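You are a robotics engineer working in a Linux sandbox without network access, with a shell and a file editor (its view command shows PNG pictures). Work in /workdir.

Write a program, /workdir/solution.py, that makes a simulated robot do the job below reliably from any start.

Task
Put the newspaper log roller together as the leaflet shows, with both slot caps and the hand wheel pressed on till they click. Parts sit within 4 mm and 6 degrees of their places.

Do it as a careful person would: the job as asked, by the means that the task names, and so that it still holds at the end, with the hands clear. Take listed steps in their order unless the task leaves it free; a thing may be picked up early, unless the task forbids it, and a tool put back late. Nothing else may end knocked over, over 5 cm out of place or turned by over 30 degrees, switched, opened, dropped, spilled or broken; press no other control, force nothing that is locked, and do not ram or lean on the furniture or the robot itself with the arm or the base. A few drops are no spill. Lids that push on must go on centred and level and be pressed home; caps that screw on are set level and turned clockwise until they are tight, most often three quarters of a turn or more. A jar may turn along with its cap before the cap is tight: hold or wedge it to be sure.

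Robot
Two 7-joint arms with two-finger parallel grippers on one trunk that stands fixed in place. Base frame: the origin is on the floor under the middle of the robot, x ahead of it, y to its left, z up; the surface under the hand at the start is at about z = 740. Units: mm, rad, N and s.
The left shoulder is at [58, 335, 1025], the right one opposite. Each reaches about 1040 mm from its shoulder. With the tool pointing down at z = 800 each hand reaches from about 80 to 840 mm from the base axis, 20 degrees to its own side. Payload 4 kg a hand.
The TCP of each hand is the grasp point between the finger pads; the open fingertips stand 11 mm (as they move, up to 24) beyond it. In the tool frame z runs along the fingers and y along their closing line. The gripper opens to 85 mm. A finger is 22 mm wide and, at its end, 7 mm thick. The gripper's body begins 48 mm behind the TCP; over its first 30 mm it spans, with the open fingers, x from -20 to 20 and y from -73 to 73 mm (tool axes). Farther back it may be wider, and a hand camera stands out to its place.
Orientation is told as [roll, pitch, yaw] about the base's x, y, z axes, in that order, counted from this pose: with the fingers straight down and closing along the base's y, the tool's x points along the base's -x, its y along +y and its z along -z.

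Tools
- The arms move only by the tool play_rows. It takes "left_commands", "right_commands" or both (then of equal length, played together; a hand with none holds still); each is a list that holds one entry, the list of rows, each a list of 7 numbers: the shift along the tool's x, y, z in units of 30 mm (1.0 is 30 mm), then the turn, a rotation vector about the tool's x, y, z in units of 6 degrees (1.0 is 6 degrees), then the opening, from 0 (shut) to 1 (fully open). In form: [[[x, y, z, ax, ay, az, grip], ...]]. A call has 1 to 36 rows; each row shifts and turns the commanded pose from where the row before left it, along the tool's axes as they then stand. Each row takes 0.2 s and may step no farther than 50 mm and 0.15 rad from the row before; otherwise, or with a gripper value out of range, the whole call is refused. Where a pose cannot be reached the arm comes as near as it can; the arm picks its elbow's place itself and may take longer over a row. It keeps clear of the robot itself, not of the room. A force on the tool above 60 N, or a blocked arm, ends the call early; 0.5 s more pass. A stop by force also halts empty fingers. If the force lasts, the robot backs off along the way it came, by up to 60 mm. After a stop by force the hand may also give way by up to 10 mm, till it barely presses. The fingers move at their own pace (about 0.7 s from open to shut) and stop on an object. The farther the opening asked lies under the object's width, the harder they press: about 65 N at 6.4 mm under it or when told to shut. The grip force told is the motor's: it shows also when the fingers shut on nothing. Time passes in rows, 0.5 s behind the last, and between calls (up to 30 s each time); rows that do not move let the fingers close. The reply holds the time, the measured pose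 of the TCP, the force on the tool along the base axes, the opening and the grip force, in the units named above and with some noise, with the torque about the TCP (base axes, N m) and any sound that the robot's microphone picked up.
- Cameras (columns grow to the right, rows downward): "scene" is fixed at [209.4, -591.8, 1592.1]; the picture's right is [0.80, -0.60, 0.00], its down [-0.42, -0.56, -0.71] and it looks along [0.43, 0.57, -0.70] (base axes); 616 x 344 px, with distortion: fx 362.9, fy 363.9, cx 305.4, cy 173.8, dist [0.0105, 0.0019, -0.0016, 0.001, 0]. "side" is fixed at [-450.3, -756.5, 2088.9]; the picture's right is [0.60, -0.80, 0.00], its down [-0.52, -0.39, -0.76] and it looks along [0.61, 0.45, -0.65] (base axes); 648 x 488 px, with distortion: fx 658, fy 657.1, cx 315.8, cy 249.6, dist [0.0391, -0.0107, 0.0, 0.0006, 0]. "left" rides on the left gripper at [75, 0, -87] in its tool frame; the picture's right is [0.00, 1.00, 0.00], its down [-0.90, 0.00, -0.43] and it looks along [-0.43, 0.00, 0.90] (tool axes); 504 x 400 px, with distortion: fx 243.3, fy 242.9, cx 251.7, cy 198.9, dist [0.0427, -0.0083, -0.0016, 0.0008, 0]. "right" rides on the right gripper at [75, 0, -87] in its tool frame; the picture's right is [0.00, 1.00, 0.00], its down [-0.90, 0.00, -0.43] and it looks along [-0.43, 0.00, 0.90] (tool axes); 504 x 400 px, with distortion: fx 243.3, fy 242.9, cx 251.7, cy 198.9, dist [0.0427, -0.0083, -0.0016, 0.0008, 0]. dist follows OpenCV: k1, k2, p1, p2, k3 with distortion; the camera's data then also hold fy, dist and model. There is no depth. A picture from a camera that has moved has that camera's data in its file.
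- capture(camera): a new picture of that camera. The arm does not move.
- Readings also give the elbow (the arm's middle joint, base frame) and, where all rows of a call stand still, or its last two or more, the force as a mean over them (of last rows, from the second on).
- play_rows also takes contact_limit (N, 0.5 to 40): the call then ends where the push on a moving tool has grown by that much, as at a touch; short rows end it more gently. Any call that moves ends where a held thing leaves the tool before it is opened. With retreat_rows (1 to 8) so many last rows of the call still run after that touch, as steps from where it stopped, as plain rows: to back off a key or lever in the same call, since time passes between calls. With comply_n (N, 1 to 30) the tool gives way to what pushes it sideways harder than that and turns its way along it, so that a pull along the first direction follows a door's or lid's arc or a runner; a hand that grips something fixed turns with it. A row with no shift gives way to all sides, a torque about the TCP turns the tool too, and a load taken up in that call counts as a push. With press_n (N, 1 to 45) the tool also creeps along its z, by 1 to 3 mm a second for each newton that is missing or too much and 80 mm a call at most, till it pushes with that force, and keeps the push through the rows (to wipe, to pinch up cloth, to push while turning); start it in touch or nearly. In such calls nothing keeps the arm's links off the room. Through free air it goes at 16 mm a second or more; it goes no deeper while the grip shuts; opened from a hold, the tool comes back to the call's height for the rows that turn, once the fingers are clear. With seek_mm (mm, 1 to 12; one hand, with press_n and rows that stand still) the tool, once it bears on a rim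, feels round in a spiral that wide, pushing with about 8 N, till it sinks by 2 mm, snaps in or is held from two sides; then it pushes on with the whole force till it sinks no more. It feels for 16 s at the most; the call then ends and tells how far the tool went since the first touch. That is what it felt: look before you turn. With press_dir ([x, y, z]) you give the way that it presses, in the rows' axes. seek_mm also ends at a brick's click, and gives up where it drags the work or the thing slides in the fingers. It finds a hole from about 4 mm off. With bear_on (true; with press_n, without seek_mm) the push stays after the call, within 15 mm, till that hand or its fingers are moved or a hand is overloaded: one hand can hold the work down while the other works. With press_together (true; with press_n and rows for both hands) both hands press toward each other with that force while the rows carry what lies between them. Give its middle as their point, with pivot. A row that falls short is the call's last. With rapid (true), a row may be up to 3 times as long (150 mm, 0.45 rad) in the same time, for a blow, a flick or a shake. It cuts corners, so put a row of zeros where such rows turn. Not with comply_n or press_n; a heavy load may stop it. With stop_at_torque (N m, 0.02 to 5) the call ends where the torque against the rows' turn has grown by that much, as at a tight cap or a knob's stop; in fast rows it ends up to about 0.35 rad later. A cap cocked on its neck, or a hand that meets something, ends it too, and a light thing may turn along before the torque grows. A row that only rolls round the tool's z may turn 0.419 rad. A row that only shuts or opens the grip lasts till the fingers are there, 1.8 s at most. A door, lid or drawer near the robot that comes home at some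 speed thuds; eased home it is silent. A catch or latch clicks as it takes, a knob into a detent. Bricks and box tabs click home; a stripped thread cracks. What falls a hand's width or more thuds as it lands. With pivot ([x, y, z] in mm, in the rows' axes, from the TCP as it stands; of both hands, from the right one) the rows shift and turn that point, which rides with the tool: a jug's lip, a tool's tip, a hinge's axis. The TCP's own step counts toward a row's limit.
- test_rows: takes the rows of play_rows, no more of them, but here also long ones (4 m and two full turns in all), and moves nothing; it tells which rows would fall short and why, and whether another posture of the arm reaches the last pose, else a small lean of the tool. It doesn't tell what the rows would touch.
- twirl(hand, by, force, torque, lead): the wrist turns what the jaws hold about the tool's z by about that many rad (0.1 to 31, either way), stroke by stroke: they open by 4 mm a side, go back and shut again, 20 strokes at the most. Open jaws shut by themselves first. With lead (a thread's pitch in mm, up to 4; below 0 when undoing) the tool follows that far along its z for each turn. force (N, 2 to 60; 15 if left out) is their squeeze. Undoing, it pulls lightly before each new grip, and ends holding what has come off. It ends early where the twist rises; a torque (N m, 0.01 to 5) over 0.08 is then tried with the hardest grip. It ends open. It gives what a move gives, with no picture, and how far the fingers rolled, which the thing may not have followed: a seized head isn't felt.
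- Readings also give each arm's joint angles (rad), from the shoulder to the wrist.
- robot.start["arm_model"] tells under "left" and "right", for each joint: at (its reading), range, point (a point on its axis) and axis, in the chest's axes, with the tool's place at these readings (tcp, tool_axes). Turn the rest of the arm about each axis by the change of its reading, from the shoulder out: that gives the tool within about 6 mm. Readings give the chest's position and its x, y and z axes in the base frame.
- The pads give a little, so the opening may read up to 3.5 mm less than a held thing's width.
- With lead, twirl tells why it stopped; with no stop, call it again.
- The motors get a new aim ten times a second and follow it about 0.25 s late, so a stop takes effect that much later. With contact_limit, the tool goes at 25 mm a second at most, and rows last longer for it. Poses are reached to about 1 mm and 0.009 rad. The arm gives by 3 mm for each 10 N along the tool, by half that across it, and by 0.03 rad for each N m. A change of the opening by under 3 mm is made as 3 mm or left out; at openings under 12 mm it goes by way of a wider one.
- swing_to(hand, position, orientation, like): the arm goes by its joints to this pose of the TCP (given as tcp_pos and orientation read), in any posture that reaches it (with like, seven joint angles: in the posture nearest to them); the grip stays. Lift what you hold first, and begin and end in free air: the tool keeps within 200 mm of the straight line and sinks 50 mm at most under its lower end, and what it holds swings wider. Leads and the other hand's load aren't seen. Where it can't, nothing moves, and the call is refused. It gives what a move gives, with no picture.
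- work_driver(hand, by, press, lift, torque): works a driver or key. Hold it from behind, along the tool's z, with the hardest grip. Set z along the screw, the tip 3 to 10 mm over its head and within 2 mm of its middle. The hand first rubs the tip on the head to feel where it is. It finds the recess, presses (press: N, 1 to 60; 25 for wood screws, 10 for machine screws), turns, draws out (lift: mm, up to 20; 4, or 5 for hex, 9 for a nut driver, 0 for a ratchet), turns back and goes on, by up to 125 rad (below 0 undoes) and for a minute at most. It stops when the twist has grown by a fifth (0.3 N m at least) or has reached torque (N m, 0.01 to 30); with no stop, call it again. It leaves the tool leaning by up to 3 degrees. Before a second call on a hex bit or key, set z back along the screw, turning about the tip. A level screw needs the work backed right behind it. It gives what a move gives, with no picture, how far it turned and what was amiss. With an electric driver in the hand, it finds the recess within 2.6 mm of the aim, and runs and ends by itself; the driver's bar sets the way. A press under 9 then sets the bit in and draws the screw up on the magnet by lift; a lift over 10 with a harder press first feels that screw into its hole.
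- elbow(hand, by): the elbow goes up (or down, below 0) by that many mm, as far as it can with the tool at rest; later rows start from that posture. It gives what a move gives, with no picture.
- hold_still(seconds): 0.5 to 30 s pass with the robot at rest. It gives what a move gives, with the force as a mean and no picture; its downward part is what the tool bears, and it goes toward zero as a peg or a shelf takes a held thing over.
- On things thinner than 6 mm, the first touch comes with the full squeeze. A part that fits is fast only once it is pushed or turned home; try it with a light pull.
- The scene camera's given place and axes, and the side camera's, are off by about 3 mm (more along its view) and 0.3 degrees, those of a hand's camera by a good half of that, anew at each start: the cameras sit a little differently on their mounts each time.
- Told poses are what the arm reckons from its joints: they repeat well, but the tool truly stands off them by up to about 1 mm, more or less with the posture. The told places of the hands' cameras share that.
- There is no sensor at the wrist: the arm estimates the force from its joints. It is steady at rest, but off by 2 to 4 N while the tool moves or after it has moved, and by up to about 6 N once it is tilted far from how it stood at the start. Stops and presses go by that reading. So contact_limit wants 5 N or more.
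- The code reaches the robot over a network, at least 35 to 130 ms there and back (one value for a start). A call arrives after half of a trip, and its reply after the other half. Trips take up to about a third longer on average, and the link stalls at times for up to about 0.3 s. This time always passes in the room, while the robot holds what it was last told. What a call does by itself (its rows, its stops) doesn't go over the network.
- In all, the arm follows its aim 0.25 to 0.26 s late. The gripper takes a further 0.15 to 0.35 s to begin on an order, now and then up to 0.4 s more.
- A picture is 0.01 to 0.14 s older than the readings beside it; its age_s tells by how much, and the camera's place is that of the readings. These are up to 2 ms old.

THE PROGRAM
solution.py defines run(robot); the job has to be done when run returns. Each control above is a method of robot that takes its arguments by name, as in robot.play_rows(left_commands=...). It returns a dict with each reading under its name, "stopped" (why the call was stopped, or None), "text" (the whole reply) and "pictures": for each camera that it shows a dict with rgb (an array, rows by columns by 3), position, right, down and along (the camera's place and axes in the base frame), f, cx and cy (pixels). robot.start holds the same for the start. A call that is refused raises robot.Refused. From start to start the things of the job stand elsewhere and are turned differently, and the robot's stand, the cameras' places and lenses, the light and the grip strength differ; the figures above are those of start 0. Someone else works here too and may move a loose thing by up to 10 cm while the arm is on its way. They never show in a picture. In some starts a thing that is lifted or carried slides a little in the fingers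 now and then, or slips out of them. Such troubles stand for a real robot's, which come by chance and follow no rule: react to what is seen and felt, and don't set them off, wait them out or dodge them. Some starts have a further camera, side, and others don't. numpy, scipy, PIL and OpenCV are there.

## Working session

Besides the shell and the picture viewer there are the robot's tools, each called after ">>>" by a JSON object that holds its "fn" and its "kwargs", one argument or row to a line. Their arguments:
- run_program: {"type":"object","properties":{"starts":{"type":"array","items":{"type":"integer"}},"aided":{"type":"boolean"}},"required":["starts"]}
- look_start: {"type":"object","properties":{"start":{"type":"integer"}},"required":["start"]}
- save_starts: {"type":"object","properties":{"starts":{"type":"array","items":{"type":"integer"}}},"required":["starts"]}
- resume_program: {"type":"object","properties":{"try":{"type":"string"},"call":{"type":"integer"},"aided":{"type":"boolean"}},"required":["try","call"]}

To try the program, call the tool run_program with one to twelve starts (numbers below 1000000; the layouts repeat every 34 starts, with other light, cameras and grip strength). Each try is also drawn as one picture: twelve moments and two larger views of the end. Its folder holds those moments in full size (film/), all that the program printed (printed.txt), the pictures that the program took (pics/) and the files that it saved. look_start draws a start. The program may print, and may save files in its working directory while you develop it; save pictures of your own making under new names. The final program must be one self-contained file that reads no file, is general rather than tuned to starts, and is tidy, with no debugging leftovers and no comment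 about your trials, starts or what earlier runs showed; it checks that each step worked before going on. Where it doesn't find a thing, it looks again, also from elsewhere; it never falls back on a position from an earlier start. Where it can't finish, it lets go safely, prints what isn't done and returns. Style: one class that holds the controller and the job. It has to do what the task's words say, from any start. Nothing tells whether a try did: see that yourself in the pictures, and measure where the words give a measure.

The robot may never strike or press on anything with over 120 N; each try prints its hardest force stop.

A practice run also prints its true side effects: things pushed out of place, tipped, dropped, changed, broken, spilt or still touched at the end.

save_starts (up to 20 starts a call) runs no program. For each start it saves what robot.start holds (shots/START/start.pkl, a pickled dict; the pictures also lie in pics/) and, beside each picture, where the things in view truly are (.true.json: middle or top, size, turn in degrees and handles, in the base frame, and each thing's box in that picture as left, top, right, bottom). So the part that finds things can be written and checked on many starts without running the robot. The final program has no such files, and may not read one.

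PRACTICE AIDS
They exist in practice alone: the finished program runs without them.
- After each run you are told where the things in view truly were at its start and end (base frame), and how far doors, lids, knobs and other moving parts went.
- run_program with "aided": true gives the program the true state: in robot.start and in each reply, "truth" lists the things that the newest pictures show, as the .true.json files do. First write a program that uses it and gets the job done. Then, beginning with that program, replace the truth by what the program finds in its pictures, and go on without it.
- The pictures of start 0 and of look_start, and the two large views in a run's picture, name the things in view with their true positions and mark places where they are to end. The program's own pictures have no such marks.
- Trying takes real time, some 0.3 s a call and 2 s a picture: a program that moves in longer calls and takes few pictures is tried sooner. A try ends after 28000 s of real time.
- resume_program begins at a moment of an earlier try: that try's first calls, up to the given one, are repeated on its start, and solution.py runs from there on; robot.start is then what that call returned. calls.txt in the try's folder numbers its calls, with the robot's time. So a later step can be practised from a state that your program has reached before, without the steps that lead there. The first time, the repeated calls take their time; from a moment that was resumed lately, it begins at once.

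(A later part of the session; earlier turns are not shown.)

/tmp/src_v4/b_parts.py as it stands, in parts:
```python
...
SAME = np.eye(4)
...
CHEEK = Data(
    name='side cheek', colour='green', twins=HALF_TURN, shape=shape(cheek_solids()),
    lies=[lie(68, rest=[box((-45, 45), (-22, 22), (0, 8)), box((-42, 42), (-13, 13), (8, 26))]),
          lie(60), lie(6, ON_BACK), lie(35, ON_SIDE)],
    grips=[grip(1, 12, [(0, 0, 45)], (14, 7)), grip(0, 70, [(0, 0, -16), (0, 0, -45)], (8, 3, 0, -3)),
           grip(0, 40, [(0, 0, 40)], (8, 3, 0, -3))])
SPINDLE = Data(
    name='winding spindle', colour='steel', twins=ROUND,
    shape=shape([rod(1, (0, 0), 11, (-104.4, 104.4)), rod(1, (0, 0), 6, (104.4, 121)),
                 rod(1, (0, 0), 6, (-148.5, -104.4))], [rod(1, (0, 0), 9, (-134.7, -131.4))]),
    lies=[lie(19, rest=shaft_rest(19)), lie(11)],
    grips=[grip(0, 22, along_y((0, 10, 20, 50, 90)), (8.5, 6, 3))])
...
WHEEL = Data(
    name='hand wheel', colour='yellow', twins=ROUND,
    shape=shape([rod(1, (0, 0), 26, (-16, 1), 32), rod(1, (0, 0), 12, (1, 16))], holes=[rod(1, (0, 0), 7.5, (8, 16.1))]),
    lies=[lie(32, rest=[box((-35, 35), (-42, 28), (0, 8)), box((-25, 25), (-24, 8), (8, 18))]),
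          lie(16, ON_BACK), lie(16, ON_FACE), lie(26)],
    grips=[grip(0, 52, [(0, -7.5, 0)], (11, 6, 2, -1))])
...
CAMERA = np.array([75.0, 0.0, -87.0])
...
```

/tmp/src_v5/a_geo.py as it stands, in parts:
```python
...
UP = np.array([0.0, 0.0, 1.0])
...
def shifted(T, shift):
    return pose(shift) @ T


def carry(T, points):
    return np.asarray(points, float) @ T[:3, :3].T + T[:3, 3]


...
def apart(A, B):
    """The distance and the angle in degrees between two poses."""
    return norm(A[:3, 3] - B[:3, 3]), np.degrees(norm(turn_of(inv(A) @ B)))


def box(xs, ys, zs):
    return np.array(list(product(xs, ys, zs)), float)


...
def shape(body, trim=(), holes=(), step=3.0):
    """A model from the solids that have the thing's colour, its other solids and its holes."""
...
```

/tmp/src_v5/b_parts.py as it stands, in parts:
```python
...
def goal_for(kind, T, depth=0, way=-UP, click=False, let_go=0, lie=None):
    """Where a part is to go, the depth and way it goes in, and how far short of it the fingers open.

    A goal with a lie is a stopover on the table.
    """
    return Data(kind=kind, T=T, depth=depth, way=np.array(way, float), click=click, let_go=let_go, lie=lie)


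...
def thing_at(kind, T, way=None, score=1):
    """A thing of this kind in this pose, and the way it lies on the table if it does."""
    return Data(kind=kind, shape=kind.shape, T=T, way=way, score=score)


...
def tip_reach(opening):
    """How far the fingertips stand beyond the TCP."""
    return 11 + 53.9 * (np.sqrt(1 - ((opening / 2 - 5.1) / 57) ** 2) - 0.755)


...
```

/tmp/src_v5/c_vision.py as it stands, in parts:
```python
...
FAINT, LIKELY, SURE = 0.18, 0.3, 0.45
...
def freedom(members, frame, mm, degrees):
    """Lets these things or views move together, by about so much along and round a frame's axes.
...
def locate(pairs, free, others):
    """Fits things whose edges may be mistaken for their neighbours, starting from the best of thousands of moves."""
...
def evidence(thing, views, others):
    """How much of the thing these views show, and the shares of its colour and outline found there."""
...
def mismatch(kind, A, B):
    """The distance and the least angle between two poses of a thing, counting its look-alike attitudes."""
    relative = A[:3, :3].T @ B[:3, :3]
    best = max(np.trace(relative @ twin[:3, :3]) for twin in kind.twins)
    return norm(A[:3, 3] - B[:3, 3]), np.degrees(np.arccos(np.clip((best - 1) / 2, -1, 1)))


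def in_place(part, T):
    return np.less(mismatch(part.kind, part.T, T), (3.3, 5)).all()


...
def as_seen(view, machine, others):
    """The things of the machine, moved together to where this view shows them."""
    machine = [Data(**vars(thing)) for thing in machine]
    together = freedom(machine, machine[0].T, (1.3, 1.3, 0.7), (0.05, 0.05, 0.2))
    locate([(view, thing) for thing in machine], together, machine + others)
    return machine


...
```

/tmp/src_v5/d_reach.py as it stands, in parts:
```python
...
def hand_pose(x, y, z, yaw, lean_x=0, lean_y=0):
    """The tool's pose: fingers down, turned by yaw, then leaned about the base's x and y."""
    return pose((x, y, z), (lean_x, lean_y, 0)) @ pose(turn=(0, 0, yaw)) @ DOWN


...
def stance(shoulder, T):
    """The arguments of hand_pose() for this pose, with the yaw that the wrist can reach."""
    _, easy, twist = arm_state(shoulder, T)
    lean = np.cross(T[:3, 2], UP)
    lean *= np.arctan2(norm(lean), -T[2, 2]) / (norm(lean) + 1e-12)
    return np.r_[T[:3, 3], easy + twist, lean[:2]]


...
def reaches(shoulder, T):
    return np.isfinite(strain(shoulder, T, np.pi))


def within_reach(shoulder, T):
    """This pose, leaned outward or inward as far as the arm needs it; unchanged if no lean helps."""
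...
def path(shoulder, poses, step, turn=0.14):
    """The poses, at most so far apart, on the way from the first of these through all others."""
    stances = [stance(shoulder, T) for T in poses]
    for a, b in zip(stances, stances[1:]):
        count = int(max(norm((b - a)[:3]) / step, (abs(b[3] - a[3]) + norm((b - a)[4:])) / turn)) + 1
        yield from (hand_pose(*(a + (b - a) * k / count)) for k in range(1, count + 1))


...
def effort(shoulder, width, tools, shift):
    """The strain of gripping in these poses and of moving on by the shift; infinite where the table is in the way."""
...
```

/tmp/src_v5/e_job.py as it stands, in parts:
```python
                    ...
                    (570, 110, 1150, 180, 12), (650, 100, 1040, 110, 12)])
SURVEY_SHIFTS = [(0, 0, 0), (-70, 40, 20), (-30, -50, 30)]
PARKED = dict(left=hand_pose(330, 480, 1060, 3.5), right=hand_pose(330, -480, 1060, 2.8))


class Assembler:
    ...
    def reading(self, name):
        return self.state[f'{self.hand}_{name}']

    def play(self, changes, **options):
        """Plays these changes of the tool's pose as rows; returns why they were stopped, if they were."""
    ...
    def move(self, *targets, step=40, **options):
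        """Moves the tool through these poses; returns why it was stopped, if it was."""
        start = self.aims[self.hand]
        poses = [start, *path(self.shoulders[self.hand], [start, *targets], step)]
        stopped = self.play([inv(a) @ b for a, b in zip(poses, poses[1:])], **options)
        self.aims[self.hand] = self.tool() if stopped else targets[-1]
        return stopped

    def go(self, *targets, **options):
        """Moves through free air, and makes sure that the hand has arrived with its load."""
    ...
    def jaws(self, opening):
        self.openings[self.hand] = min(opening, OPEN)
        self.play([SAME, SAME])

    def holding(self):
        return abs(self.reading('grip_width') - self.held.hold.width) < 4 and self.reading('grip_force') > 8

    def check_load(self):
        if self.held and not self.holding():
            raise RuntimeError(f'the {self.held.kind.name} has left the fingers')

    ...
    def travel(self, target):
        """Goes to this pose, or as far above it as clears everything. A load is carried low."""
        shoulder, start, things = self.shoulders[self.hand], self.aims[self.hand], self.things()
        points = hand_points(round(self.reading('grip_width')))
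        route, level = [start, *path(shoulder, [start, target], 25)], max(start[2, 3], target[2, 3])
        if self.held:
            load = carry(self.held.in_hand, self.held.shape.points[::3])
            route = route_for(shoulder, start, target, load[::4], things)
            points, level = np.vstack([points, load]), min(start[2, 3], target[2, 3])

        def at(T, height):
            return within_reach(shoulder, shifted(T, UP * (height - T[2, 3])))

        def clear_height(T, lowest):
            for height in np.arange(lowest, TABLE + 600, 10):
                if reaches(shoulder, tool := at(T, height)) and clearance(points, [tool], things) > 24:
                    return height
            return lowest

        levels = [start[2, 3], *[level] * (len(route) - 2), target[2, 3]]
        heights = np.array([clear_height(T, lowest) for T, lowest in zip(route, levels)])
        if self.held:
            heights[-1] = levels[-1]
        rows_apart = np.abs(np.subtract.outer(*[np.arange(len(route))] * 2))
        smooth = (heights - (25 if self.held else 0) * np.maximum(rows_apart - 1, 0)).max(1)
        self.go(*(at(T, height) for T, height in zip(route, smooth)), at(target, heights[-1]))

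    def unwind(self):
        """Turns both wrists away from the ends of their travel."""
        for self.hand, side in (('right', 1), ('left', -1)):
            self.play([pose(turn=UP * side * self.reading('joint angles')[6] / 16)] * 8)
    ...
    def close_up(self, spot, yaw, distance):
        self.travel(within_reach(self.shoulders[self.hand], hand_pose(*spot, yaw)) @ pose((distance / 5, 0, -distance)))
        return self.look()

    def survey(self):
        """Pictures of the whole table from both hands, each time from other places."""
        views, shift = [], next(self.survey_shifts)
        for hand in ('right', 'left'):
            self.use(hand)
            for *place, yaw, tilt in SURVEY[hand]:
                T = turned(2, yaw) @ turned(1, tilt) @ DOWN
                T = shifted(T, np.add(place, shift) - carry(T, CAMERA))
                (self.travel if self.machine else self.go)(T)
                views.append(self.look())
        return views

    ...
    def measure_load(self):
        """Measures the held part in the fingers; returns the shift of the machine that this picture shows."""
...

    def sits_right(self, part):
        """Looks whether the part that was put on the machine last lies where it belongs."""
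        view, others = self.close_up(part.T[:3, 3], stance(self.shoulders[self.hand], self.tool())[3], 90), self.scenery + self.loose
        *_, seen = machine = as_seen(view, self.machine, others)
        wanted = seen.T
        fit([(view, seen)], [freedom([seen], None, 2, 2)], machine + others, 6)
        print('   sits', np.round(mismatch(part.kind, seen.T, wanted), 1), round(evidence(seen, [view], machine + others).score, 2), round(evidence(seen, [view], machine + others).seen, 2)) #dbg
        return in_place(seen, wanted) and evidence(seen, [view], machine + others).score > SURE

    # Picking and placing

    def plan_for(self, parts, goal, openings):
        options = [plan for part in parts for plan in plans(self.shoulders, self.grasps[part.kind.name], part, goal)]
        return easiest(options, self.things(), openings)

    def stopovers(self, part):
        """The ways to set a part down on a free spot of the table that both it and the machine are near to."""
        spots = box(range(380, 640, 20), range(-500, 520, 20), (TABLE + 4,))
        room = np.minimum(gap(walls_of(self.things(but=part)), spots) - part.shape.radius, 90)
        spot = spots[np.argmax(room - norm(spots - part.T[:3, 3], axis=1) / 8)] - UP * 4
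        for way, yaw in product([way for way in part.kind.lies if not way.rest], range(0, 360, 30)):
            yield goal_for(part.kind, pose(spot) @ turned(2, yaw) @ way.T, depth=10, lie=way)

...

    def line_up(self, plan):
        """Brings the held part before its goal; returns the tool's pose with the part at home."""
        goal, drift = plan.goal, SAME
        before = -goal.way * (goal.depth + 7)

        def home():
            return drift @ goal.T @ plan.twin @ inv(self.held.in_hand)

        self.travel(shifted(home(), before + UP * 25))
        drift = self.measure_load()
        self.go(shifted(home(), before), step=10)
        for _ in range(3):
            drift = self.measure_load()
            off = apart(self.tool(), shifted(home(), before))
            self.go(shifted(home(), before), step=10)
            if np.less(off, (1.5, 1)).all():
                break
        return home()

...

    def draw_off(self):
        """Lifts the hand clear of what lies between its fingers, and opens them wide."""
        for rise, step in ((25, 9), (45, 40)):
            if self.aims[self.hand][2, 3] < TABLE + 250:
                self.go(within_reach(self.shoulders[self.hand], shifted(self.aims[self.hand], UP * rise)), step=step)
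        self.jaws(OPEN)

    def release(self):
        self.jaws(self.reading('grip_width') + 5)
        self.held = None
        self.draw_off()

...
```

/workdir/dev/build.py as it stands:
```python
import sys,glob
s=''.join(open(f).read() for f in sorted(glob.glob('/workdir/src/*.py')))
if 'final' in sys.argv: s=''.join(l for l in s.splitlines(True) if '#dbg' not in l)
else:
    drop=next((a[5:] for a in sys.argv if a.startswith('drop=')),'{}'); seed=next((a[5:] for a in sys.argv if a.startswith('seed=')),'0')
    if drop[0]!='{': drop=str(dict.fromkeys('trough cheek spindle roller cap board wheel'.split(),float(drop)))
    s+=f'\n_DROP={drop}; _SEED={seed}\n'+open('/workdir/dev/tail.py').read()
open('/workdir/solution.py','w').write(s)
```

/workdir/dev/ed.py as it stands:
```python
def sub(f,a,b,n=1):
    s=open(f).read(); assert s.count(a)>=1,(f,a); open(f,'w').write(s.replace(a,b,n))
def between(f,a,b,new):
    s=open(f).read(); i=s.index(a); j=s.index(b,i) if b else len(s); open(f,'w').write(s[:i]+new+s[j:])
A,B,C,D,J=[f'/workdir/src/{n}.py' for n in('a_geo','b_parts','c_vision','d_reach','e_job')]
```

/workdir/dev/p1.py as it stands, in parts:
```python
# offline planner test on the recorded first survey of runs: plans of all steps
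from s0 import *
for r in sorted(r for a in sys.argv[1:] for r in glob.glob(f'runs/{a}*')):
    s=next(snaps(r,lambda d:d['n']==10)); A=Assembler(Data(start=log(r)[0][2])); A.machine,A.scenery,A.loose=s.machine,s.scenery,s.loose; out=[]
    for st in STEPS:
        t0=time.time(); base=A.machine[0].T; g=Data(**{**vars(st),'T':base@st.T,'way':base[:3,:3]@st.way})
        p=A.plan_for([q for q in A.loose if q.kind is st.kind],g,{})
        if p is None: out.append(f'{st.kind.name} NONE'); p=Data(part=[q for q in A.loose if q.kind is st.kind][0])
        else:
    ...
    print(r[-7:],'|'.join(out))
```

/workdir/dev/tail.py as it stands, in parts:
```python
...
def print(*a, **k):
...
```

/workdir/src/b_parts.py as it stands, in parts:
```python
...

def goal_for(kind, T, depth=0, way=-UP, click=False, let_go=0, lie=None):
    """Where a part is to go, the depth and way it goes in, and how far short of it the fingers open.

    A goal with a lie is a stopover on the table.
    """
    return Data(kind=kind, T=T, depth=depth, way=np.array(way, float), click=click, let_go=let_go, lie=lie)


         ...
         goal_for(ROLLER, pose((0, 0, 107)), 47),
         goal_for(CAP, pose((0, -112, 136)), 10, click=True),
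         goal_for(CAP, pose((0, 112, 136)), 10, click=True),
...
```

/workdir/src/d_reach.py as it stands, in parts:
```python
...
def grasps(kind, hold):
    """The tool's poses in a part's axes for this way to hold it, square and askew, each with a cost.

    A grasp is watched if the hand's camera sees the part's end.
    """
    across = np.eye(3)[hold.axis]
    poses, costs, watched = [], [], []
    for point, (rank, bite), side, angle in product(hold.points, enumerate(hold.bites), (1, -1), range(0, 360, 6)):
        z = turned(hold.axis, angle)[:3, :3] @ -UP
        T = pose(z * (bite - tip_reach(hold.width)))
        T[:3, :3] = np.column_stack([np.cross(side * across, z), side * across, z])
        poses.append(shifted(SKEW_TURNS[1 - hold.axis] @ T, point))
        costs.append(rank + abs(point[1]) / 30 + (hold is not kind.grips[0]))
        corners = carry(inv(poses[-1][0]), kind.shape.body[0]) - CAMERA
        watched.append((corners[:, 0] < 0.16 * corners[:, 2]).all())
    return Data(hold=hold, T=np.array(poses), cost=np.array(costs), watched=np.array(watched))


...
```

```bash
cd /workdir
python3 - <<'E'
import sys; sys.path.insert(0,'dev')
from ed import *
sub(D,"""        corners = carry(inv(poses[-1][0]), kind.shape.body[0]) - CAMERA
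""","""        corners = carry(inv(poses[-1][0]), outline) - CAMERA
""")
sub(D,"""    across = np.eye(3)[hold.axis]
""","""    across, outline = np.eye(3)[hold.axis], np.vstack(kind.shape.body[:1] if kind is SPINDLE else kind.shape.body)
""")
sub(J,"""SURVEY_SHIFTS = [(0, 0, 0), (-70, 40, 20), (-30, -50, 30)]
PARKED = dict(left=hand_pose(330, 480, 1060, 3.5), right=hand_pose(330, -480, 1060, 2.8))
""","""SURVEY_SHIFTS = [(0, 0, 0), (-40, 40, -40), (30, -50, 30)]
PARKED = dict(left=hand_pose(400, 580, 1060, 3.7), right=hand_pose(400, -580, 1060, 2.6))
# Where a part is aimed across its way in, one attempt after the other.
ATTEMPTS = [(0, 0), (0, 0), (2.5, 0), (-2.5, 0), (0, 2.5), (0, -2.5)]
""")
sub(J,"""        self.go(*(at(T, height) for T, height in zip(route, smooth)), at(target, heights[-1]))
""","""        self.go(*(at(T, height) for T, height in zip(route, smooth)), at(target, heights[-1]))
        if not self.held and abs(self.reading('joint angles')[2]) > 0.6:
            self.state = self.robot.elbow(hand=self.hand, by=100)
            self.aims[self.hand] = self.tool()
""")
sub(J,"""                T = shifted(T, np.add(place, shift) - carry(T, CAMERA))
""","""                T = within_reach(self.shoulders[hand], shifted(T, np.add(place, shift) - carry(T, CAMERA)))
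""")
between(J,"    def sits_right","    # Picking and placing",'''    def sits_right(self, part):
        """Looks whether the part that was put on the machine last lies where it belongs."""
        yaw, others = stance(self.shoulders[self.hand], self.tool())[3], self.scenery + self.loose
        view = self.close_up(part.T[:3, 3], yaw, 90)
        *_, seen = machine = as_seen(view, self.machine, others)
        wanted = seen.T
        locate([(view, seen)], freedom([seen], None, 1.5, 1.5), machine + others)
        print('   sits', np.round(mismatch(part.kind, seen.T, wanted), 1), (seen.T - wanted)[:3, 3].round(1), round(evidence(seen, [view], machine + others).score, 2), round(evidence(seen, [view], machine + others).seen, 2)) #dbg
        return in_place(seen, wanted) and evidence(seen, [view], machine + others).score > SURE

''')
between(J,"    def line_up","    def draw_off",'''    def line_up(self, plan, offset):
        """Brings the held part before its goal, so far to the side; returns the tool's pose with the part at home."""
        goal, drift = plan.goal, SAME
        before = -goal.way * (goal.depth + 7)
        aside = offset[0] * goal.T[:3, 0] + offset[1] * np.cross(goal.T[:3, 0], goal.way)

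        def home():
            tool = drift @ shifted(goal.T, aside) @ plan.twin @ inv(self.held.in_hand)
            if not reaches(plan.shoulder, shifted(tool, before / 2)):
                raise RuntimeError(f'the {goal.kind.name} has turned too far in the fingers')
            return tool

        self.travel(shifted(home(), before + UP * 25))
        drift = self.measure_load()
        self.go(shifted(home(), before), step=10)
        for _ in range(3):
            drift = self.measure_load()
            off = apart(self.tool(), shifted(home(), before))
            self.go(shifted(home(), before), step=10)
            if np.less(off, (1.5, 1)).all():
                break
        return home()

    def beyond(self, home, way):
        return (self.tool() - home)[:3, 3] @ way

    def insert(self, goal, home):
        """Puts the held part in by feel: till it touches, under a light push, then searching. Tells whether it is in.

        A cheek would turn between the pads in a search.
        """
        way = goal.way

        def inside():
            self.check_load()
            return goal.lie or -self.beyond(home, way) - goal.let_go < min((goal.depth - goal.let_go) / 2, 7)

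        self.move(shifted(home, way * (-goal.let_go or 10)), step=3, contact_limit=8)
        print('\\n   inserted', bool(self.state['stopped']), (self.tool() - home)[:3, 3].round(1), self.reading('wrist_force'), self.state.get('heard')) #dbg
        for rows, search in [(6, {})] + [(2, dict(seek_mm=4))] * (goal.kind is not CHEEK):
            if not inside():
                stopped = self.play([SAME] * rows, press_n=10, press_dir=(home[:3, :3].T @ way).tolist(), **search)
                self.aims[self.hand] = shifted(self.tool(), way * (0 if stopped else 5))
                print('   sought' if search else '   pushed', (self.tool() - home)[:3, 3].round(1), self.reading('wrist_force'), self.state.get('heard'), (self.state['stopped'] or '')[30:70]) #dbg
        return inside()

    def press(self, home, way, slack):
        """Pushes on step by step till it clicks, or till the force or the way beyond home has grown too great."""
        for _ in range(14):
            if self.clicked or self.beyond(home, way) > slack or way @ self.reading('wrist_force') < -48:
                break
            self.move(shifted(self.aims[self.hand], way * 4), step=2)
            print('   pressed', round(self.beyond(home, way), 1), self.reading('wrist_force'), self.state.get('heard'), (self.state['stopped'] or '')[:50]) #dbg

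    def ease(self, goal, home):
        """Takes the push off, and draws back what the wheel has pushed aside: the cheeks have play in their sockets."""
        self.move(shifted(home, goal.way * min(self.beyond(home, goal.way), -goal.let_go or np.inf)), step=3)
        for _ in range(5 if goal.kind is WHEEL and self.clicked else 0):
            print('   beyond', round(self.beyond(home, goal.way), 1), self.reading('wrist_force')) #dbg
            if (beyond := self.beyond(home, goal.way)) < 0.7:
                break
            self.move(shifted(self.aims[self.hand], -goal.way * np.clip(beyond, 1.5, 3)), step=1.5)
        print('   eased', (self.tool() - home)[:3, 3].round(1), self.reading('wrist_force')) #dbg

    def push_home(self, plan, home):
        """Presses a part that slides in the grip home with the shut fingertips, on the middle of its back."""
        goal, way = plan.goal, plan.goal.way
        back = goal.T[:3, 3] + way * (carry(goal.T, np.vstack(goal.kind.shape.body)) - goal.T[:3, 3]).dot(way).min()
        yaw = stance(plan.shoulder, home)[3]
        tool = within_reach(plan.shoulder, hand_pose(*back + UP * 25, yaw, *0.3 * np.cross(way, UP)[:2]))
        tips = carry(tool, box((-9, 9), (-7, 7), (tip_reach(0),)))
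        tool = shifted(tool, back - tips[tips @ way > (tips @ way).max() - 1.5].mean(0))
        self.jaws(0)
        self.travel(shifted(tool, UP * 60 - way * 15))
        self.go(shifted(tool, -way * 15), step=10, contact_limit=12)
        self.move(shifted(tool, way * 10), step=3, contact_limit=8)
        self.press(tool, way, 12)
        self.move(shifted(tool, -way * 15), step=5)
        self.draw_off()
        if goal.kind is WHEEL and self.clicked:
            self.travel(shifted(home, UP * 70))
            self.go(shifted(home, way * 3.5), step=10, contact_limit=12)
            self.jaws(plan.hold.shut)
            self.ease(goal, home)
            self.release(plan.hold.width)

    def place(self, plan):
        goal, self.clicked = plan.goal, False
        for offset in ATTEMPTS:
            home = self.line_up(plan, offset)
            if self.insert(goal, home):
                break
            self.go(shifted(self.tool(), -goal.way * (goal.depth + 12)), step=5)
            self.held.doubtful = True
        else:
            raise RuntimeError(f'the {goal.kind.name} does not go in')
        if goal.click:
            self.press(home, goal.way, goal.click)
        if goal.click or goal.let_go:
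            self.ease(goal, home)
        part = thing_at(goal.kind, goal.T, goal.lie)
        (self.loose if goal.lie else self.machine).append(part)
        self.release(plan.hold.width)
        if goal.click and not self.clicked:
            self.push_home(plan, home)
        if not (goal.lie or (self.clicked if goal.click else self.sits_right(part))):
            self.machine.pop()
            self.fallen[goal.kind.name] = [(goal.T, None)]
            raise RuntimeError(f'the {goal.kind.name} does not sit right')

''')
E
grep -n "def release" -B12 -A32 src/e_job.py
```

```text
385-        if not (goal.lie or (self.clicked if goal.click else self.sits_right(part))):
386-            self.machine.pop()
387-            self.fallen[goal.kind.name] = [(goal.T, None)]
388-            raise RuntimeError(f'the {goal.kind.name} does not sit right')
389-
390-    def draw_off(self):
391-        """Lifts the hand clear of what lies between its fingers, and opens them wide."""
392-        for rise, step in ((25, 9), (45, 40)):
393-            if self.aims[self.hand][2, 3] < TABLE + 250:
394-                self.go(within_reach(self.shoulders[self.hand], shifted(self.aims[self.hand], UP * rise)), step=step)
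395-        self.jaws(OPEN)
396-
397:    def release(self):
398-        self.jaws(self.reading('grip_width') + 5)
399-        self.held = None
400-        self.draw_off()
401-
402-    def let_go(self):
403-        """Frees the hand; what it still holds goes back to where it was taken from."""
404-        held = self.held
405-        if held:
406-            self.fallen[held.kind.name] = held.spots
407-            if self.holding():
408-                self.travel(shifted(held.origin, UP * 35))
409-                self.move(shifted(held.origin, UP * 20), shifted(held.origin, UP * -3), step=4, contact_limit=8)
410-        self.release()
411-
412-    def recover(self, goal):
413-        """Lets go and looks where everything is now. A part may have dropped right into its place."""
414-        self.let_go()
415-        self.find_parts(self.survey())
416-        for part in self.loose:
417-            if part.kind is goal.kind and not goal.click and in_place(part, goal.T):
418-                self.loose = [thing for thing in self.loose if thing is not part]
419-                self.machine.append(thing_at(goal.kind, goal.T))
420-
421-    def fit_part(self, step):
422-        """Brings a part to its place, and starts afresh from a new look whenever something goes wrong."""
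423-        base, done, lost = self.machine[0].T, len(self.machine), False
424-        goal = Data(**{**vars(step), 'T': base @ step.T, 'way': base[:3, :3] @ step.way})
425-        for _ in range(16):
426-            try:
427-                if lost:
428-                    self.recover(goal)
429-                    lost = False
```

```bash
cd /workdir; for r in runs/020_start{13,15,16,17,18,20}; do echo $r; grep -a "hand wheel" -A16 $r/trace.txt | grep -a "pressed\|beyond\|eased\|inserted" | tail -9| cut -c1-110 ; done; grep -ah "sits" runs/020*/trace.txt | awk '{print $2,$3,$4,$5}' | tr '\n' ';'
```

```text
runs/020_start13
   inserted True [0.4 1.9 0.6] [1.4, -2.9, -1.1] None
   pressed 22 [ 689.6 -204.2  829.6] [0.6, -2.8, -2.1] snap True
   beyond 3.3 [-0.2, -4.5, -2.7]
   beyond 2.6 [0.9, -0.5, -3.2]
   beyond -0.8 [0.3, -0.1, -2.4]
   eased [-0.3 -0.8  0.3] [0.3, -0.1, -2.4]
runs/020_start15
   inserted True [ 0.7  1.7 -0. ] [0.0, -2.4, -0.4] None
   pressed 22 [ 691.2 -105.4  829.5] [-1.2, -3.9, 0.4] None True
   pressed 31 [ 691.2 -105.3  829.4] [-0.6, -4.1, 1.1] None True
   pressed 40 [ 692.6 -102.3  830.5] [-2.7, -4.3, 1.3] snap True
   beyond 4.2 [-0.2, -3.6, 0.4]
   beyond 3.7 [-0.2, -0.7, -0.8]
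   beyond 1.6 [-1.6, 1.7, -0.3]
   beyond -0.3 [-1.0, 2.3, -0.6]
   eased [ 0.6 -0.3 -0. ] [-1.0, 2.3, -0.6]
runs/020_start16
   inserted False [0.2 3.3 0.3] [1.1, -8.0, 1.5] None
   pressed 22 [ 640.9 -154.1  829.7] [1.8, -3.7, 1.2] snap True
   beyond 4.2 [2.0, -4.4, 1.1]
   beyond 4.0 [2.5, -0.3, 2.4]
   beyond 1.7 [1.9, 2.8, 2.9]
   beyond 0.9 [1.8, 2.7, 2.7]
   beyond -0.6 [1.3, 2.9, 2.8]
   eased [-0.6 -0.6  0.8] [1.3, 2.9, 2.8]
runs/020_start17
   inserted True [ 0.5 -7.4  0.4] [-0.5, -1.9, 0.0] None
   pressed 22 [ 640.2 -156.7  829.5] [-1.1, -2.0, 3.2] None True
   pressed 31 [ 639.9 -155.1  829.8] [0.2, -2.9, 3.0] snap True
   beyond 5.0 [1.4, -1.4, 4.2]
   beyond 4.7 [1.4, 0.9, 4.4]
   beyond 3.4 [1.2, 2.8, 3.9]
   beyond 0.1 [0.3, 4.6, 3.2]
   eased [0.  0.1 0.4] [0.3, 4.6, 3.2]
runs/020_start18
   inserted True [ 0.7  2.7 -0.3] [1.8, -3.4, 0.8] None
   pressed 22 [ 640.9 -253.5  829.2] [-0.8, -2.2, 1.1] snap True
   beyond 3.9 [-1.7, -2.6, 0.6]
   beyond 2.1 [0.9, 1.7, 0.9]
   beyond -0.5 [0.3, 2.7, 0.6]
   eased [ 0.4 -0.5  0. ] [0.3, 2.7, 0.6]
runs/020_start20
   inserted True [ 0.6  2.7 -0.3] [-0.5, -1.4, 1.0] None
   pressed 22 [ 640.1 -105.2  829.1] [-0.2, -3.4, 0.0] snap True
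   beyond 4.1 [-0.5, -3.1, 1.0]
   beyond 4.0 [0.5, 0.6, 0.7]
   beyond 0.2 [0.0, 2.1, -0.1]
   eased [-0.5  0.2 -0. ] [0.0, 2.1, -0.1]
[0.3 0.2] 0.98 0.99;[2. 0.6] 0.97 0.92;[1.1 0.6] 0.95 0.99;[1.4 0.2] 0.98 0.99;[1.2 0.1] 0.83 0.99;[1.4 0.7] 0.97 0.97;[1. 0.7] 1.0 1.0;[0.8 0.4] 0.86 0.97;[1.2 0.3] 0.92 1.0;[1.9 0.2] 0.97 0.99;[1.5 0.5] 0.96 0.99;[1.9 1.4] 0.94 0.96;[0.8 0.5] 0.98 1.0;[1.3 0.2] 0.92 0.97;[1.3 0.5] 0.94 1.0;[1. 0.4] 0.97 0.98;[2.1 1.8] 0.86 1.0;[2.4 1.3] 0.94 0.95;[1.4 0.5] 0.99 1.0;[1. 0.6] 0.94 0.97;[1.6 0.5] 0.93 0.99;[2.2 0.2] 0.98 0.99;[0.7 1.2] 0.77 1.0;[0.8 0.7] 0.99 0.96;[0.6 1.7] 0.93 0.96;[1.6 1.4] 0.88 0.95;[1.1 1.2] 0.96 0.94;[1.8 0.3] 0.99 0.99;[1.2 0.2] 0.93 0.99;[1.4 0.9] 0.97 0.95;[0.6 0.6] 0.97 0.99;[2.2 0.6] 0.95 0.92;[1.2 2.3] 0.74 0.91;[1.1 1. ] 0.96;[1. 0.3] 0.89 0.99;[3.3 2. ] 0.93;[1.5 1. ] 0.98;[2.3 0.5] 0.82 0.99;[1.3 0.8] 0.9 0.99;[1.1 0.1] 0.9 0.99;[2.8 2.2] 0.8 1.0;[0.8 0.5] 0.98 0.99;[2. 0.7] 0.92 0.94;[1.4 0.3] 0.93 1.0;[1.3 0.7] 0.97 0.99;[0.9 0.1] 0.82 0.99;[2.3 1.3] 0.96 0.96;[0.5 0.6] 0.97 1.0;[1.2 1. ] 0.88;[0.2 0.1] 0.95 1.0;[0.5 1.3] 0.93 0.99;[1.6 0.5] 0.85 0.99;[1.7 1. ] 0.96;[0.4 0.3] 0.87 1.0;[0.2 0.3] 0.94 0.99;
```

```bash
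cd /workdir; python3 - <<'E'
import sys; sys.path.insert(0,'dev')
from ed import *
sub(B,'''def goal_for(kind, T, depth=0, way=-UP, click=False, let_go=0, lie=None):
    """Where a part is to go, the depth and way it goes in, and how far short of it the fingers open.

    A goal with a lie is a stopover on the table.
''','''def goal_for(kind, T, depth=0, way=-UP, click=0, let_go=0, lie=None):
    """Where a part is to go, the depth and way it goes in, and how far short of it the fingers open.

    For a part that is pressed on, click is how far the fingers may go past its place.
    A goal with a lie is a stopover on the table.
''')
sub(B,"10, click=True","10, click=5",2)
sub(B,"click=True","click=10")
between(J,"    def press(self","    def push_home",'''    def press(self, home, way, slack):
        """Pushes on step by step till it clicks, or till the force or the way beyond home has grown too great."""
        for _ in range(14):
            spent = self.beyond(home, way) > slack or way @ self.reading('wrist_force') < -48
            if self.clicked or spent or self.move(shifted(self.aims[self.hand], way * 4), step=2):
                break
            print('   pressed', round(self.beyond(home, way), 1), self.reading('wrist_force'), self.state.get('heard'), (self.state['stopped'] or '')[:50]) #dbg

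    def ease(self, goal, home):
        """Takes the push off, and draws back what the wheel has pushed aside: the cheeks have play in their sockets."""
        self.move(shifted(home, goal.way * min(self.beyond(home, goal.way), -goal.let_go or np.inf)), step=3)
        middle = max(self.beyond(home, goal.way) - 4.5, 0)
        for _ in range(5 if goal.kind is WHEEL and self.clicked else 0):
            print('   beyond', round(self.beyond(home, goal.way), 1), self.reading('wrist_force')) #dbg
            if (rest := self.beyond(home, goal.way) - middle) < 0.7:
                break
            self.move(shifted(self.aims[self.hand], -goal.way * np.clip(rest, 1.5, 3)), step=1.5)
        print('   eased', (self.tool() - home)[:3, 3].round(1), self.reading('wrist_force')) #dbg

''')
between(J,"    def release(self):","    def recover",'''    def release(self, width=0):
        self.jaws(max(self.reading('grip_width'), width) + 5)
        self.held = None
        self.draw_off()

    def set_down(self):
        """Puts the held part back where it lay, or on a free spot of the table if it would not go back there easily."""
        held, shoulder, spots = self.held, self.shoulders[self.hand], self.held.spots[:1]
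        if held.kind is CHEEK or not spots[0][1]:
            spots = [(goal.T, goal.lie) for goal in self.stopovers(thing_at(held.kind, self.tool() @ held.in_hand))]
        tools = np.array([T @ np.array(held.kind.twins) @ inv(held.in_hand) for T, _ in spots])
        efforts = effort(shoulder, held.hold.width, tools, UP * 25)
        best = np.unravel_index(efforts.argmin(), efforts.shape)
        tool = tools[best] if np.isfinite(efforts[best]) else held.origin
        held.spots.append(spots[best[0]])
        self.travel(shifted(tool, UP * 35))
        self.move(shifted(tool, UP * 15), shifted(tool, UP * -5), step=4, contact_limit=8)

    def let_go(self):
        """Frees the hand, and notes where its part may be found."""
        if self.held:
            self.fallen[self.held.kind.name] = self.held.spots
            if self.holding():
                self.set_down()
        self.release()

''')
sub(J,"for _ in range(16):","for _ in range(24):")
E
python3 dev/p1.py 020 2>&1 | cut -c1-330
```

```text
start13 rough l c3.3 w55+26 l12/12 0s|cheek l c7.3 w12+26 l24/24 0s|cheek l c3.3 w12+26 l6/6 0s|indle r c4.0 w22+26 l0/15 0s|oller r c3.9 w32+26 l0/15 1s|t cap r c3.2 w19+26 l0/0 0s|t cap l c3.9 w19+26 l0/0 0s|board l c9.6 w36+26 l8/0 0s|wheel r c3.4 w52+26 l0/0 0s
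start14 rough l c2.8 w55+26 l0/0 0s|cheek l c6.1 w12+26 l18/18 0s|cheek l c4.4 w12+26 l12/12 0s|indle r c3.8 w22+26 l0/0 0s|oller r c3.8 w32+26 l6/6 1s|t cap l c5.3 w19+26 l12/12 0s|t cap l c2.9 w19+26 l0/0 0s|board l c6.6 w36+26 l0/0 0s|wheel r c3.3 w52+26 l0/0 0s
start15 rough l c17.8 w55+26 l17/6 1s|cheek l c5.7 w12+26 l12/12 0s|cheek l c3.2 w12+26 l6/6 0s|indle r c4.1 w22+26 l0/15 0s|oller r c3.9 w32+26 l6/16 1s|t cap l c7.3 w19+26 l12/12 0s|t cap l c4.0 w19+26 l0/0 0s|board l c4.2 w36+26 l0/0 0s|wheel r c3.1 w52+26 l0/0 0s
start16 rough l c2.5 w55+26 l0/0 0s|cheek l c6.0 w12+26 l12/12 0s|cheek l c3.6 w12+26 l0/0 0s|indle r c4.1 w22+26 l0/0 0s|oller r c4.1 w32+26 l6/6 1s|t cap l c6.0 w19+26 l12/12 0s|t cap l c5.2 w19+26 l18/18 0s|board r c4.3 w36+26 l0/0 0s|wheel r c3.2 w52+26 l0/0 0s
start17 rough l c3.0 w55+12 l12/12 0s|cheek l c6.0 w12+26 l12/12 0s|cheek l c3.5 w12+26 l0/0 0s|indle r c3.8 w22+26 l0/0 0s|oller r c3.8 w32+26 l6/6 1s|t cap r c2.3 w19+26 l0/0 0s|t cap l c4.7 w19+26 l12/12 0s|board l c4.7 w36+26 l0/0 0s|wheel r c3.2 w52+26 l0/0 0s
start18 rough l c2.9 w55+26 l12/12 0s|cheek l c8.2 w12+26 l30/30 0s|cheek l c3.4 w12+26 l0/0 0s|indle r c3.6 w22+26 l0/0 0s|oller r c3.7 w32+26 l0/0 1s|t cap r c5.6 w19+26 l18/18 0s|t cap l c4.1 w19+26 l0/0 0s|board r c4.8 w36+26 l0/0 0s|wheel r c3.0 w52+26 l0/0 0s
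start19 rough l c3.6 w55+26 l6/6 0s|cheek l c6.2 w12+26 l18/18 0s|cheek l c3.1 w12+26 l0/0 0s|indle r c3.9 w22+26 l0/15 0s|oller r c3.7 w32+26 l0/15 1s|t cap l c6.8 w19+26 l18/18 0s|t cap l c3.7 w19+26 l0/0 0s|board l c6.7 w36+26 l0/0 0s|wheel r c5.7 w52+26 l15/0 0s
start20 rough r c2.8 w55+26 l12/12 0s|cheek l c6.1 w12+26 l18/18 0s|cheek l c5.2 w12+26 l18/18 0s|indle r c4.3 w22+26 l0/15 0s|oller r c3.9 w32+26 l0/15 1s|t cap r c4.3 w19+26 l0/0 0s|t cap l c2.8 w19+26 l6/6 0s|board l c6.1 w36+26 l0/0 0s|wheel r c3.1 w52+26 l0/0 0s
start21 rough l c2.9 w55+26 l0/0 0s|cheek l c5.9 w12+26 l12/12 0s|cheek l c3.9 w12+26 l6/6 0s|indle r c3.9 w22+26 l0/0 0s|oller r c3.9 w32+26 l6/6 1s|t cap r c2.7 w19+26 l0/0 0s|t cap l c3.9 w19+26 l0/0 0s|feed board NONE|wheel r c3.2 w52+26 l0/0 0s
start22 rough l c2.5 w55+26 l0/0 0s|cheek l c6.1 w12+26 l18/18 0s|cheek l c4.3 w12+26 l18/18 0s|indle r c4.1 w22+26 l0/0 0s|oller r c4.1 w32+26 l6/6 1s|t cap r c2.7 w19+26 l0/0 0s|t cap l c3.7 w19+26 l0/0 0s|board l c4.3 w36+26 l0/0 0s|wheel r c3.1 w52+26 l0/0 0s
```

```bash
cd /workdir; python3 dev/build.py; python3 -c "import solution"
```

```text
(no output)
```

>>> {"fn": "run_program", "kwargs": {
  "starts": [14,23,24,25],
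  "aided": true
}}

```text
start 14: the program ran to its end; ended at 438 s after 246 calls; force stops 0; side effects: none; picture: runs/021_start14/film.png
truly, at the start (base frame, mm): side cheek middle [811.0, 423.0, 808.0], turned -84.0 degrees; side cheek middle [816.0, 371.0, 808.0], turned -84.0 degrees; water trough middle [575.0, 223.0, 754.0], turned 179.0 degrees; feed board middle [510.0, 507.0, 746.0], turned -8.0 degrees; winding spindle middle [615.0, -220.0, 759.0], turned -102.0 degrees; pressure roller middle [591.0, -272.0, 764.0], turned -102.0 degrees; slot cap middle [758.0, 159.0, 748.0], turned 142.0 degrees; slot cap middle [616.0, 351.0, 748.0], turned 11.0 degrees; hand wheel middle [617.0, -416.0, 772.0], turned -10.0 degrees; shaft rest middle [597.0, -244.0, 752.0], turned -102.0 degrees; wheel rest middle [616.0, -423.0, 749.0], turned -100.0 degrees
truly, at the end (base frame, mm): side cheek middle [640.0, 112.0, 818.0], turned -90.0 degrees; side cheek middle [640.0, -112.0, 818.0], turned -90.0 degrees; water trough middle [641.0, -1.0, 772.0], turned 90.0 degrees; feed board middle [580.0, 0.0, 809.0], turned -90.0 degrees; winding spindle middle [639.0, -13.0, 820.0], turned -180.0 degrees; pressure roller middle [640.0, 1.0, 846.0], turned 0.0 degrees; slot cap middle [640.0, -112.0, 876.0], turned 90.0 degrees; slot cap middle [640.0, 112.0, 876.0], turned 90.0 degrees; hand wheel middle [639.0, -150.0, 820.0], turned 0.0 degrees; wheel rest middle [617.0, -423.0, 749.0], turned -100.0 degrees
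The log roller is put together.
cpu 74.1 calls 247 pictures 60

start 23: the program ran to its end; ended at 471 s after 253 calls; force stops 0; side effects: none; picture: runs/021_start23/film.png
truly, at the start (base frame, mm): side cheek middle [598.0, 398.0, 808.0], turned -96.0 degrees; side cheek middle [593.0, 347.0, 808.0], turned -96.0 degrees; water trough middle [452.0, 26.0, 754.0], turned 84.0 degrees; feed board middle [781.0, 288.0, 746.0], turned 160.0 degrees; winding spindle middle [570.0, -235.0, 759.0], turned -83.0 degrees; pressure roller middle [564.0, -292.0, 764.0], turned -83.0 degrees; slot cap middle [620.0, 277.0, 748.0], turned -142.0 degrees; slot cap middle [602.0, 185.0, 748.0], turned 14.0 degrees; hand wheel middle [659.0, -386.0, 772.0], turned 36.0 degrees; cheek holder middle [596.0, 372.0, 753.0], turned -96.0 degrees; shaft rest middle [560.0, -264.0, 752.0], turned -83.0 degrees
truly, at the end (base frame, mm): side cheek middle [640.0, 112.0, 818.0], turned -90.0 degrees; side cheek middle [640.0, -112.0, 818.0], turned -90.0 degrees; water trough middle [639.0, 0.0, 772.0], turned 90.0 degrees; feed board middle [580.0, 0.0, 809.0], turned 90.0 degrees; winding spindle middle [640.0, -15.0, 820.0], turned -180.0 degrees; pressure roller middle [640.0, -1.0, 846.0], turned 0.0 degrees; slot cap middle [640.0, 112.0, 876.0], turned -90.0 degrees; slot cap middle [640.0, -112.0, 876.0], turned 90.0 degrees; hand wheel middle [641.0, -152.0, 820.0], turned 0.0 degrees; cheek holder middle [596.0, 372.0, 753.0], turned -96.0 degrees
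The log roller is put together.
cpu 84.0 calls 254 pictures 58

start 24: the program crashed; ended at 1309 s after 687 calls; force stops 0; side effects: none; picture: runs/021_start24/film.png
truly, at the start (base frame, mm): side cheek middle [663.0, 398.0, 808.0], turned -118.0 degrees; side cheek middle [639.0, 352.0, 808.0], turned -118.0 degrees; water trough middle [486.0, 248.0, 754.0], turned -2.0 degrees; feed board middle [619.0, 539.0, 746.0], turned -159.0 degrees; winding spindle middle [616.0, -226.0, 759.0], turned -81.0 degrees; pressure roller middle [612.0, -284.0, 764.0], turned -81.0 degrees; slot cap middle [854.0, 365.0, 748.0], turned 102.0 degrees; slot cap middle [740.0, 276.0, 748.0], turned -123.0 degrees; hand wheel middle [570.0, -378.0, 772.0], turned -25.0 degrees; cheek holder middle [651.0, 375.0, 753.0], turned -118.0 degrees; shaft rest middle [608.0, -256.0, 752.0], turned -81.0 degrees
truly, at the end (base frame, mm): side cheek middle [663.0, 398.0, 808.0], turned -118.0 degrees; side cheek middle [639.0, 352.0, 808.0], turned -118.0 degrees; water trough middle [486.0, 246.0, 754.0], turned -1.0 degrees; feed board middle [619.0, 539.0, 746.0], turned -159.0 degrees; winding spindle middle [616.0, -226.0, 759.0], turned -81.0 degrees; pressure roller middle [612.0, -284.0, 764.0], turned -81.0 degrees; slot cap middle [854.0, 365.0, 748.0], turned 102.0 degrees; slot cap middle [740.0, 276.0, 748.0], turned -123.0 degrees; hand wheel middle [570.0, -378.0, 772.0], turned -25.0 degrees; wheel rest middle [567.0, -385.0, 749.0], turned -114.0 degrees; leaflet middle [937.0, -4.0, 873.0], turned -95.0 degrees
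the left hand did not arrive (None); looking again
the left hand did not arrive (None); looking again
the left hand did not arrive (None); looking again
the left hand did not arrive (None); looking again
the left hand did not arrive (None); looking again
the left hand did not arrive (None); looking again
the left hand did not arrive (None); looking again
the left hand did not arrive (None); looking again
the left hand did not arrive (None); looking again
the left hand did not arrive (None); looking again
the left hand did not arrive (None); looking again
the left hand did not arrive (None); looking again
the left hand did not arrive (None); looking again
the left hand did not arrive (None); looking again
the left hand did not arrive (None); looking again
Stopped: the water trough could not be fitted. Not fitted: water trough, side cheek, side cheek, winding spindle, pressure roller, slot cap, slot cap, feed board, hand wheel.
cpu 115.1 calls 688 pictures 201
Traceback (most recent call last):
  File "solution.py", line 1564, in run
    try: _run(rec)
         ~~~~^^^^^
  File "solution.py", line 1506, in run
    Assembler(robot).run()
    ~~~~~~~~~~~~~~~~~~~~^^
  File "solution.py", line 1500, in run
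    self.travel(within_reach(self.shoulders[self.hand], shifted(T, self.machine[0].T[:3, 3] + (x, y, 310) - carry(T, CAMERA)))) #dbg
    ~~~~~~~~~~~^^^^^^^^^^^^^^^^^^^^^^^^^^^^^^^^^^^^^^^^^^^^^^^^^^^^^^^^^^^^^^^^^^^^^^^^^^^^^^^^^^^^^^^^^^^^^^^^^^^^^^^^^^^^^^^^
  File "solution.py", line 1544, in _dropping
    if not (self.held and _DROP) or getattr(self.held, 'tested', 0): return _travel(self, target)
                                                                            ~~~~~~~^^^^^^^^^^^^^^
  File "solution.py", line 1139, in travel
    self.go(*(at(T, height) for T, height in zip(route, smooth)), at(target, heights[-1]))
    ~~~~~~~^^^^^^^^^^^^^^^^^^^^^^^^^^^^^^^^^^^^^^^^^^^^^^^^^^^^^^^^^^^^^^^^^^^^^^^^^^^^^^^
  File "solution.py", line 1097, in go
    raise RuntimeError(f'the {self.hand} hand did not arrive ({stopped})')
RuntimeError: the left hand did not arrive (None)

start 25: the program ran to its end; ended at 441 s after 246 calls; force stops 0; side effects: none; picture: runs/021_start25/film.png
truly, at the start (base frame, mm): side cheek middle [792.0, 344.0, 808.0], turned -119.0 degrees; side cheek middle [767.0, 298.0, 808.0], turned -119.0 degrees; water trough middle [447.0, -88.0, 754.0], turned 129.0 degrees; feed board middle [822.0, 124.0, 746.0], turned 121.0 degrees; winding spindle middle [576.0, -298.0, 759.0], turned -94.0 degrees; pressure roller middle [559.0, -353.0, 764.0], turned -94.0 degrees; slot cap middle [617.0, 140.0, 748.0], turned -103.0 degrees; slot cap middle [510.0, 96.0, 748.0], turned 90.0 degrees; hand wheel middle [665.0, -504.0, 772.0], turned 28.0 degrees; shaft rest middle [561.0, -325.0, 752.0], turned -94.0 degrees; cheek holder middle [780.0, 321.0, 753.0], turned -119.0 degrees
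truly, at the end (base frame, mm): side cheek middle [640.0, 13.0, 818.0], turned -90.0 degrees; side cheek middle [640.0, -212.0, 818.0], turned -90.0 degrees; water trough middle [639.0, -100.0, 772.0], turned 90.0 degrees; feed board middle [580.0, -100.0, 809.0], turned 90.0 degrees; winding spindle middle [641.0, -113.0, 820.0], turned -180.0 degrees; pressure roller middle [641.0, -100.0, 846.0], turned 0.0 degrees; slot cap middle [640.0, 14.0, 876.0], turned -90.0 degrees; slot cap middle [640.0, -212.0, 876.0], turned 90.0 degrees; hand wheel middle [641.0, -250.0, 820.0], turned 0.0 degrees; wheel rest middle [669.0, -509.0, 749.0], turned -62.0 degrees; shaft rest middle [561.0, -326.0, 752.0], turned -94.0 degrees
The log roller is put together.
cpu 79.7 calls 247 pictures 58
```

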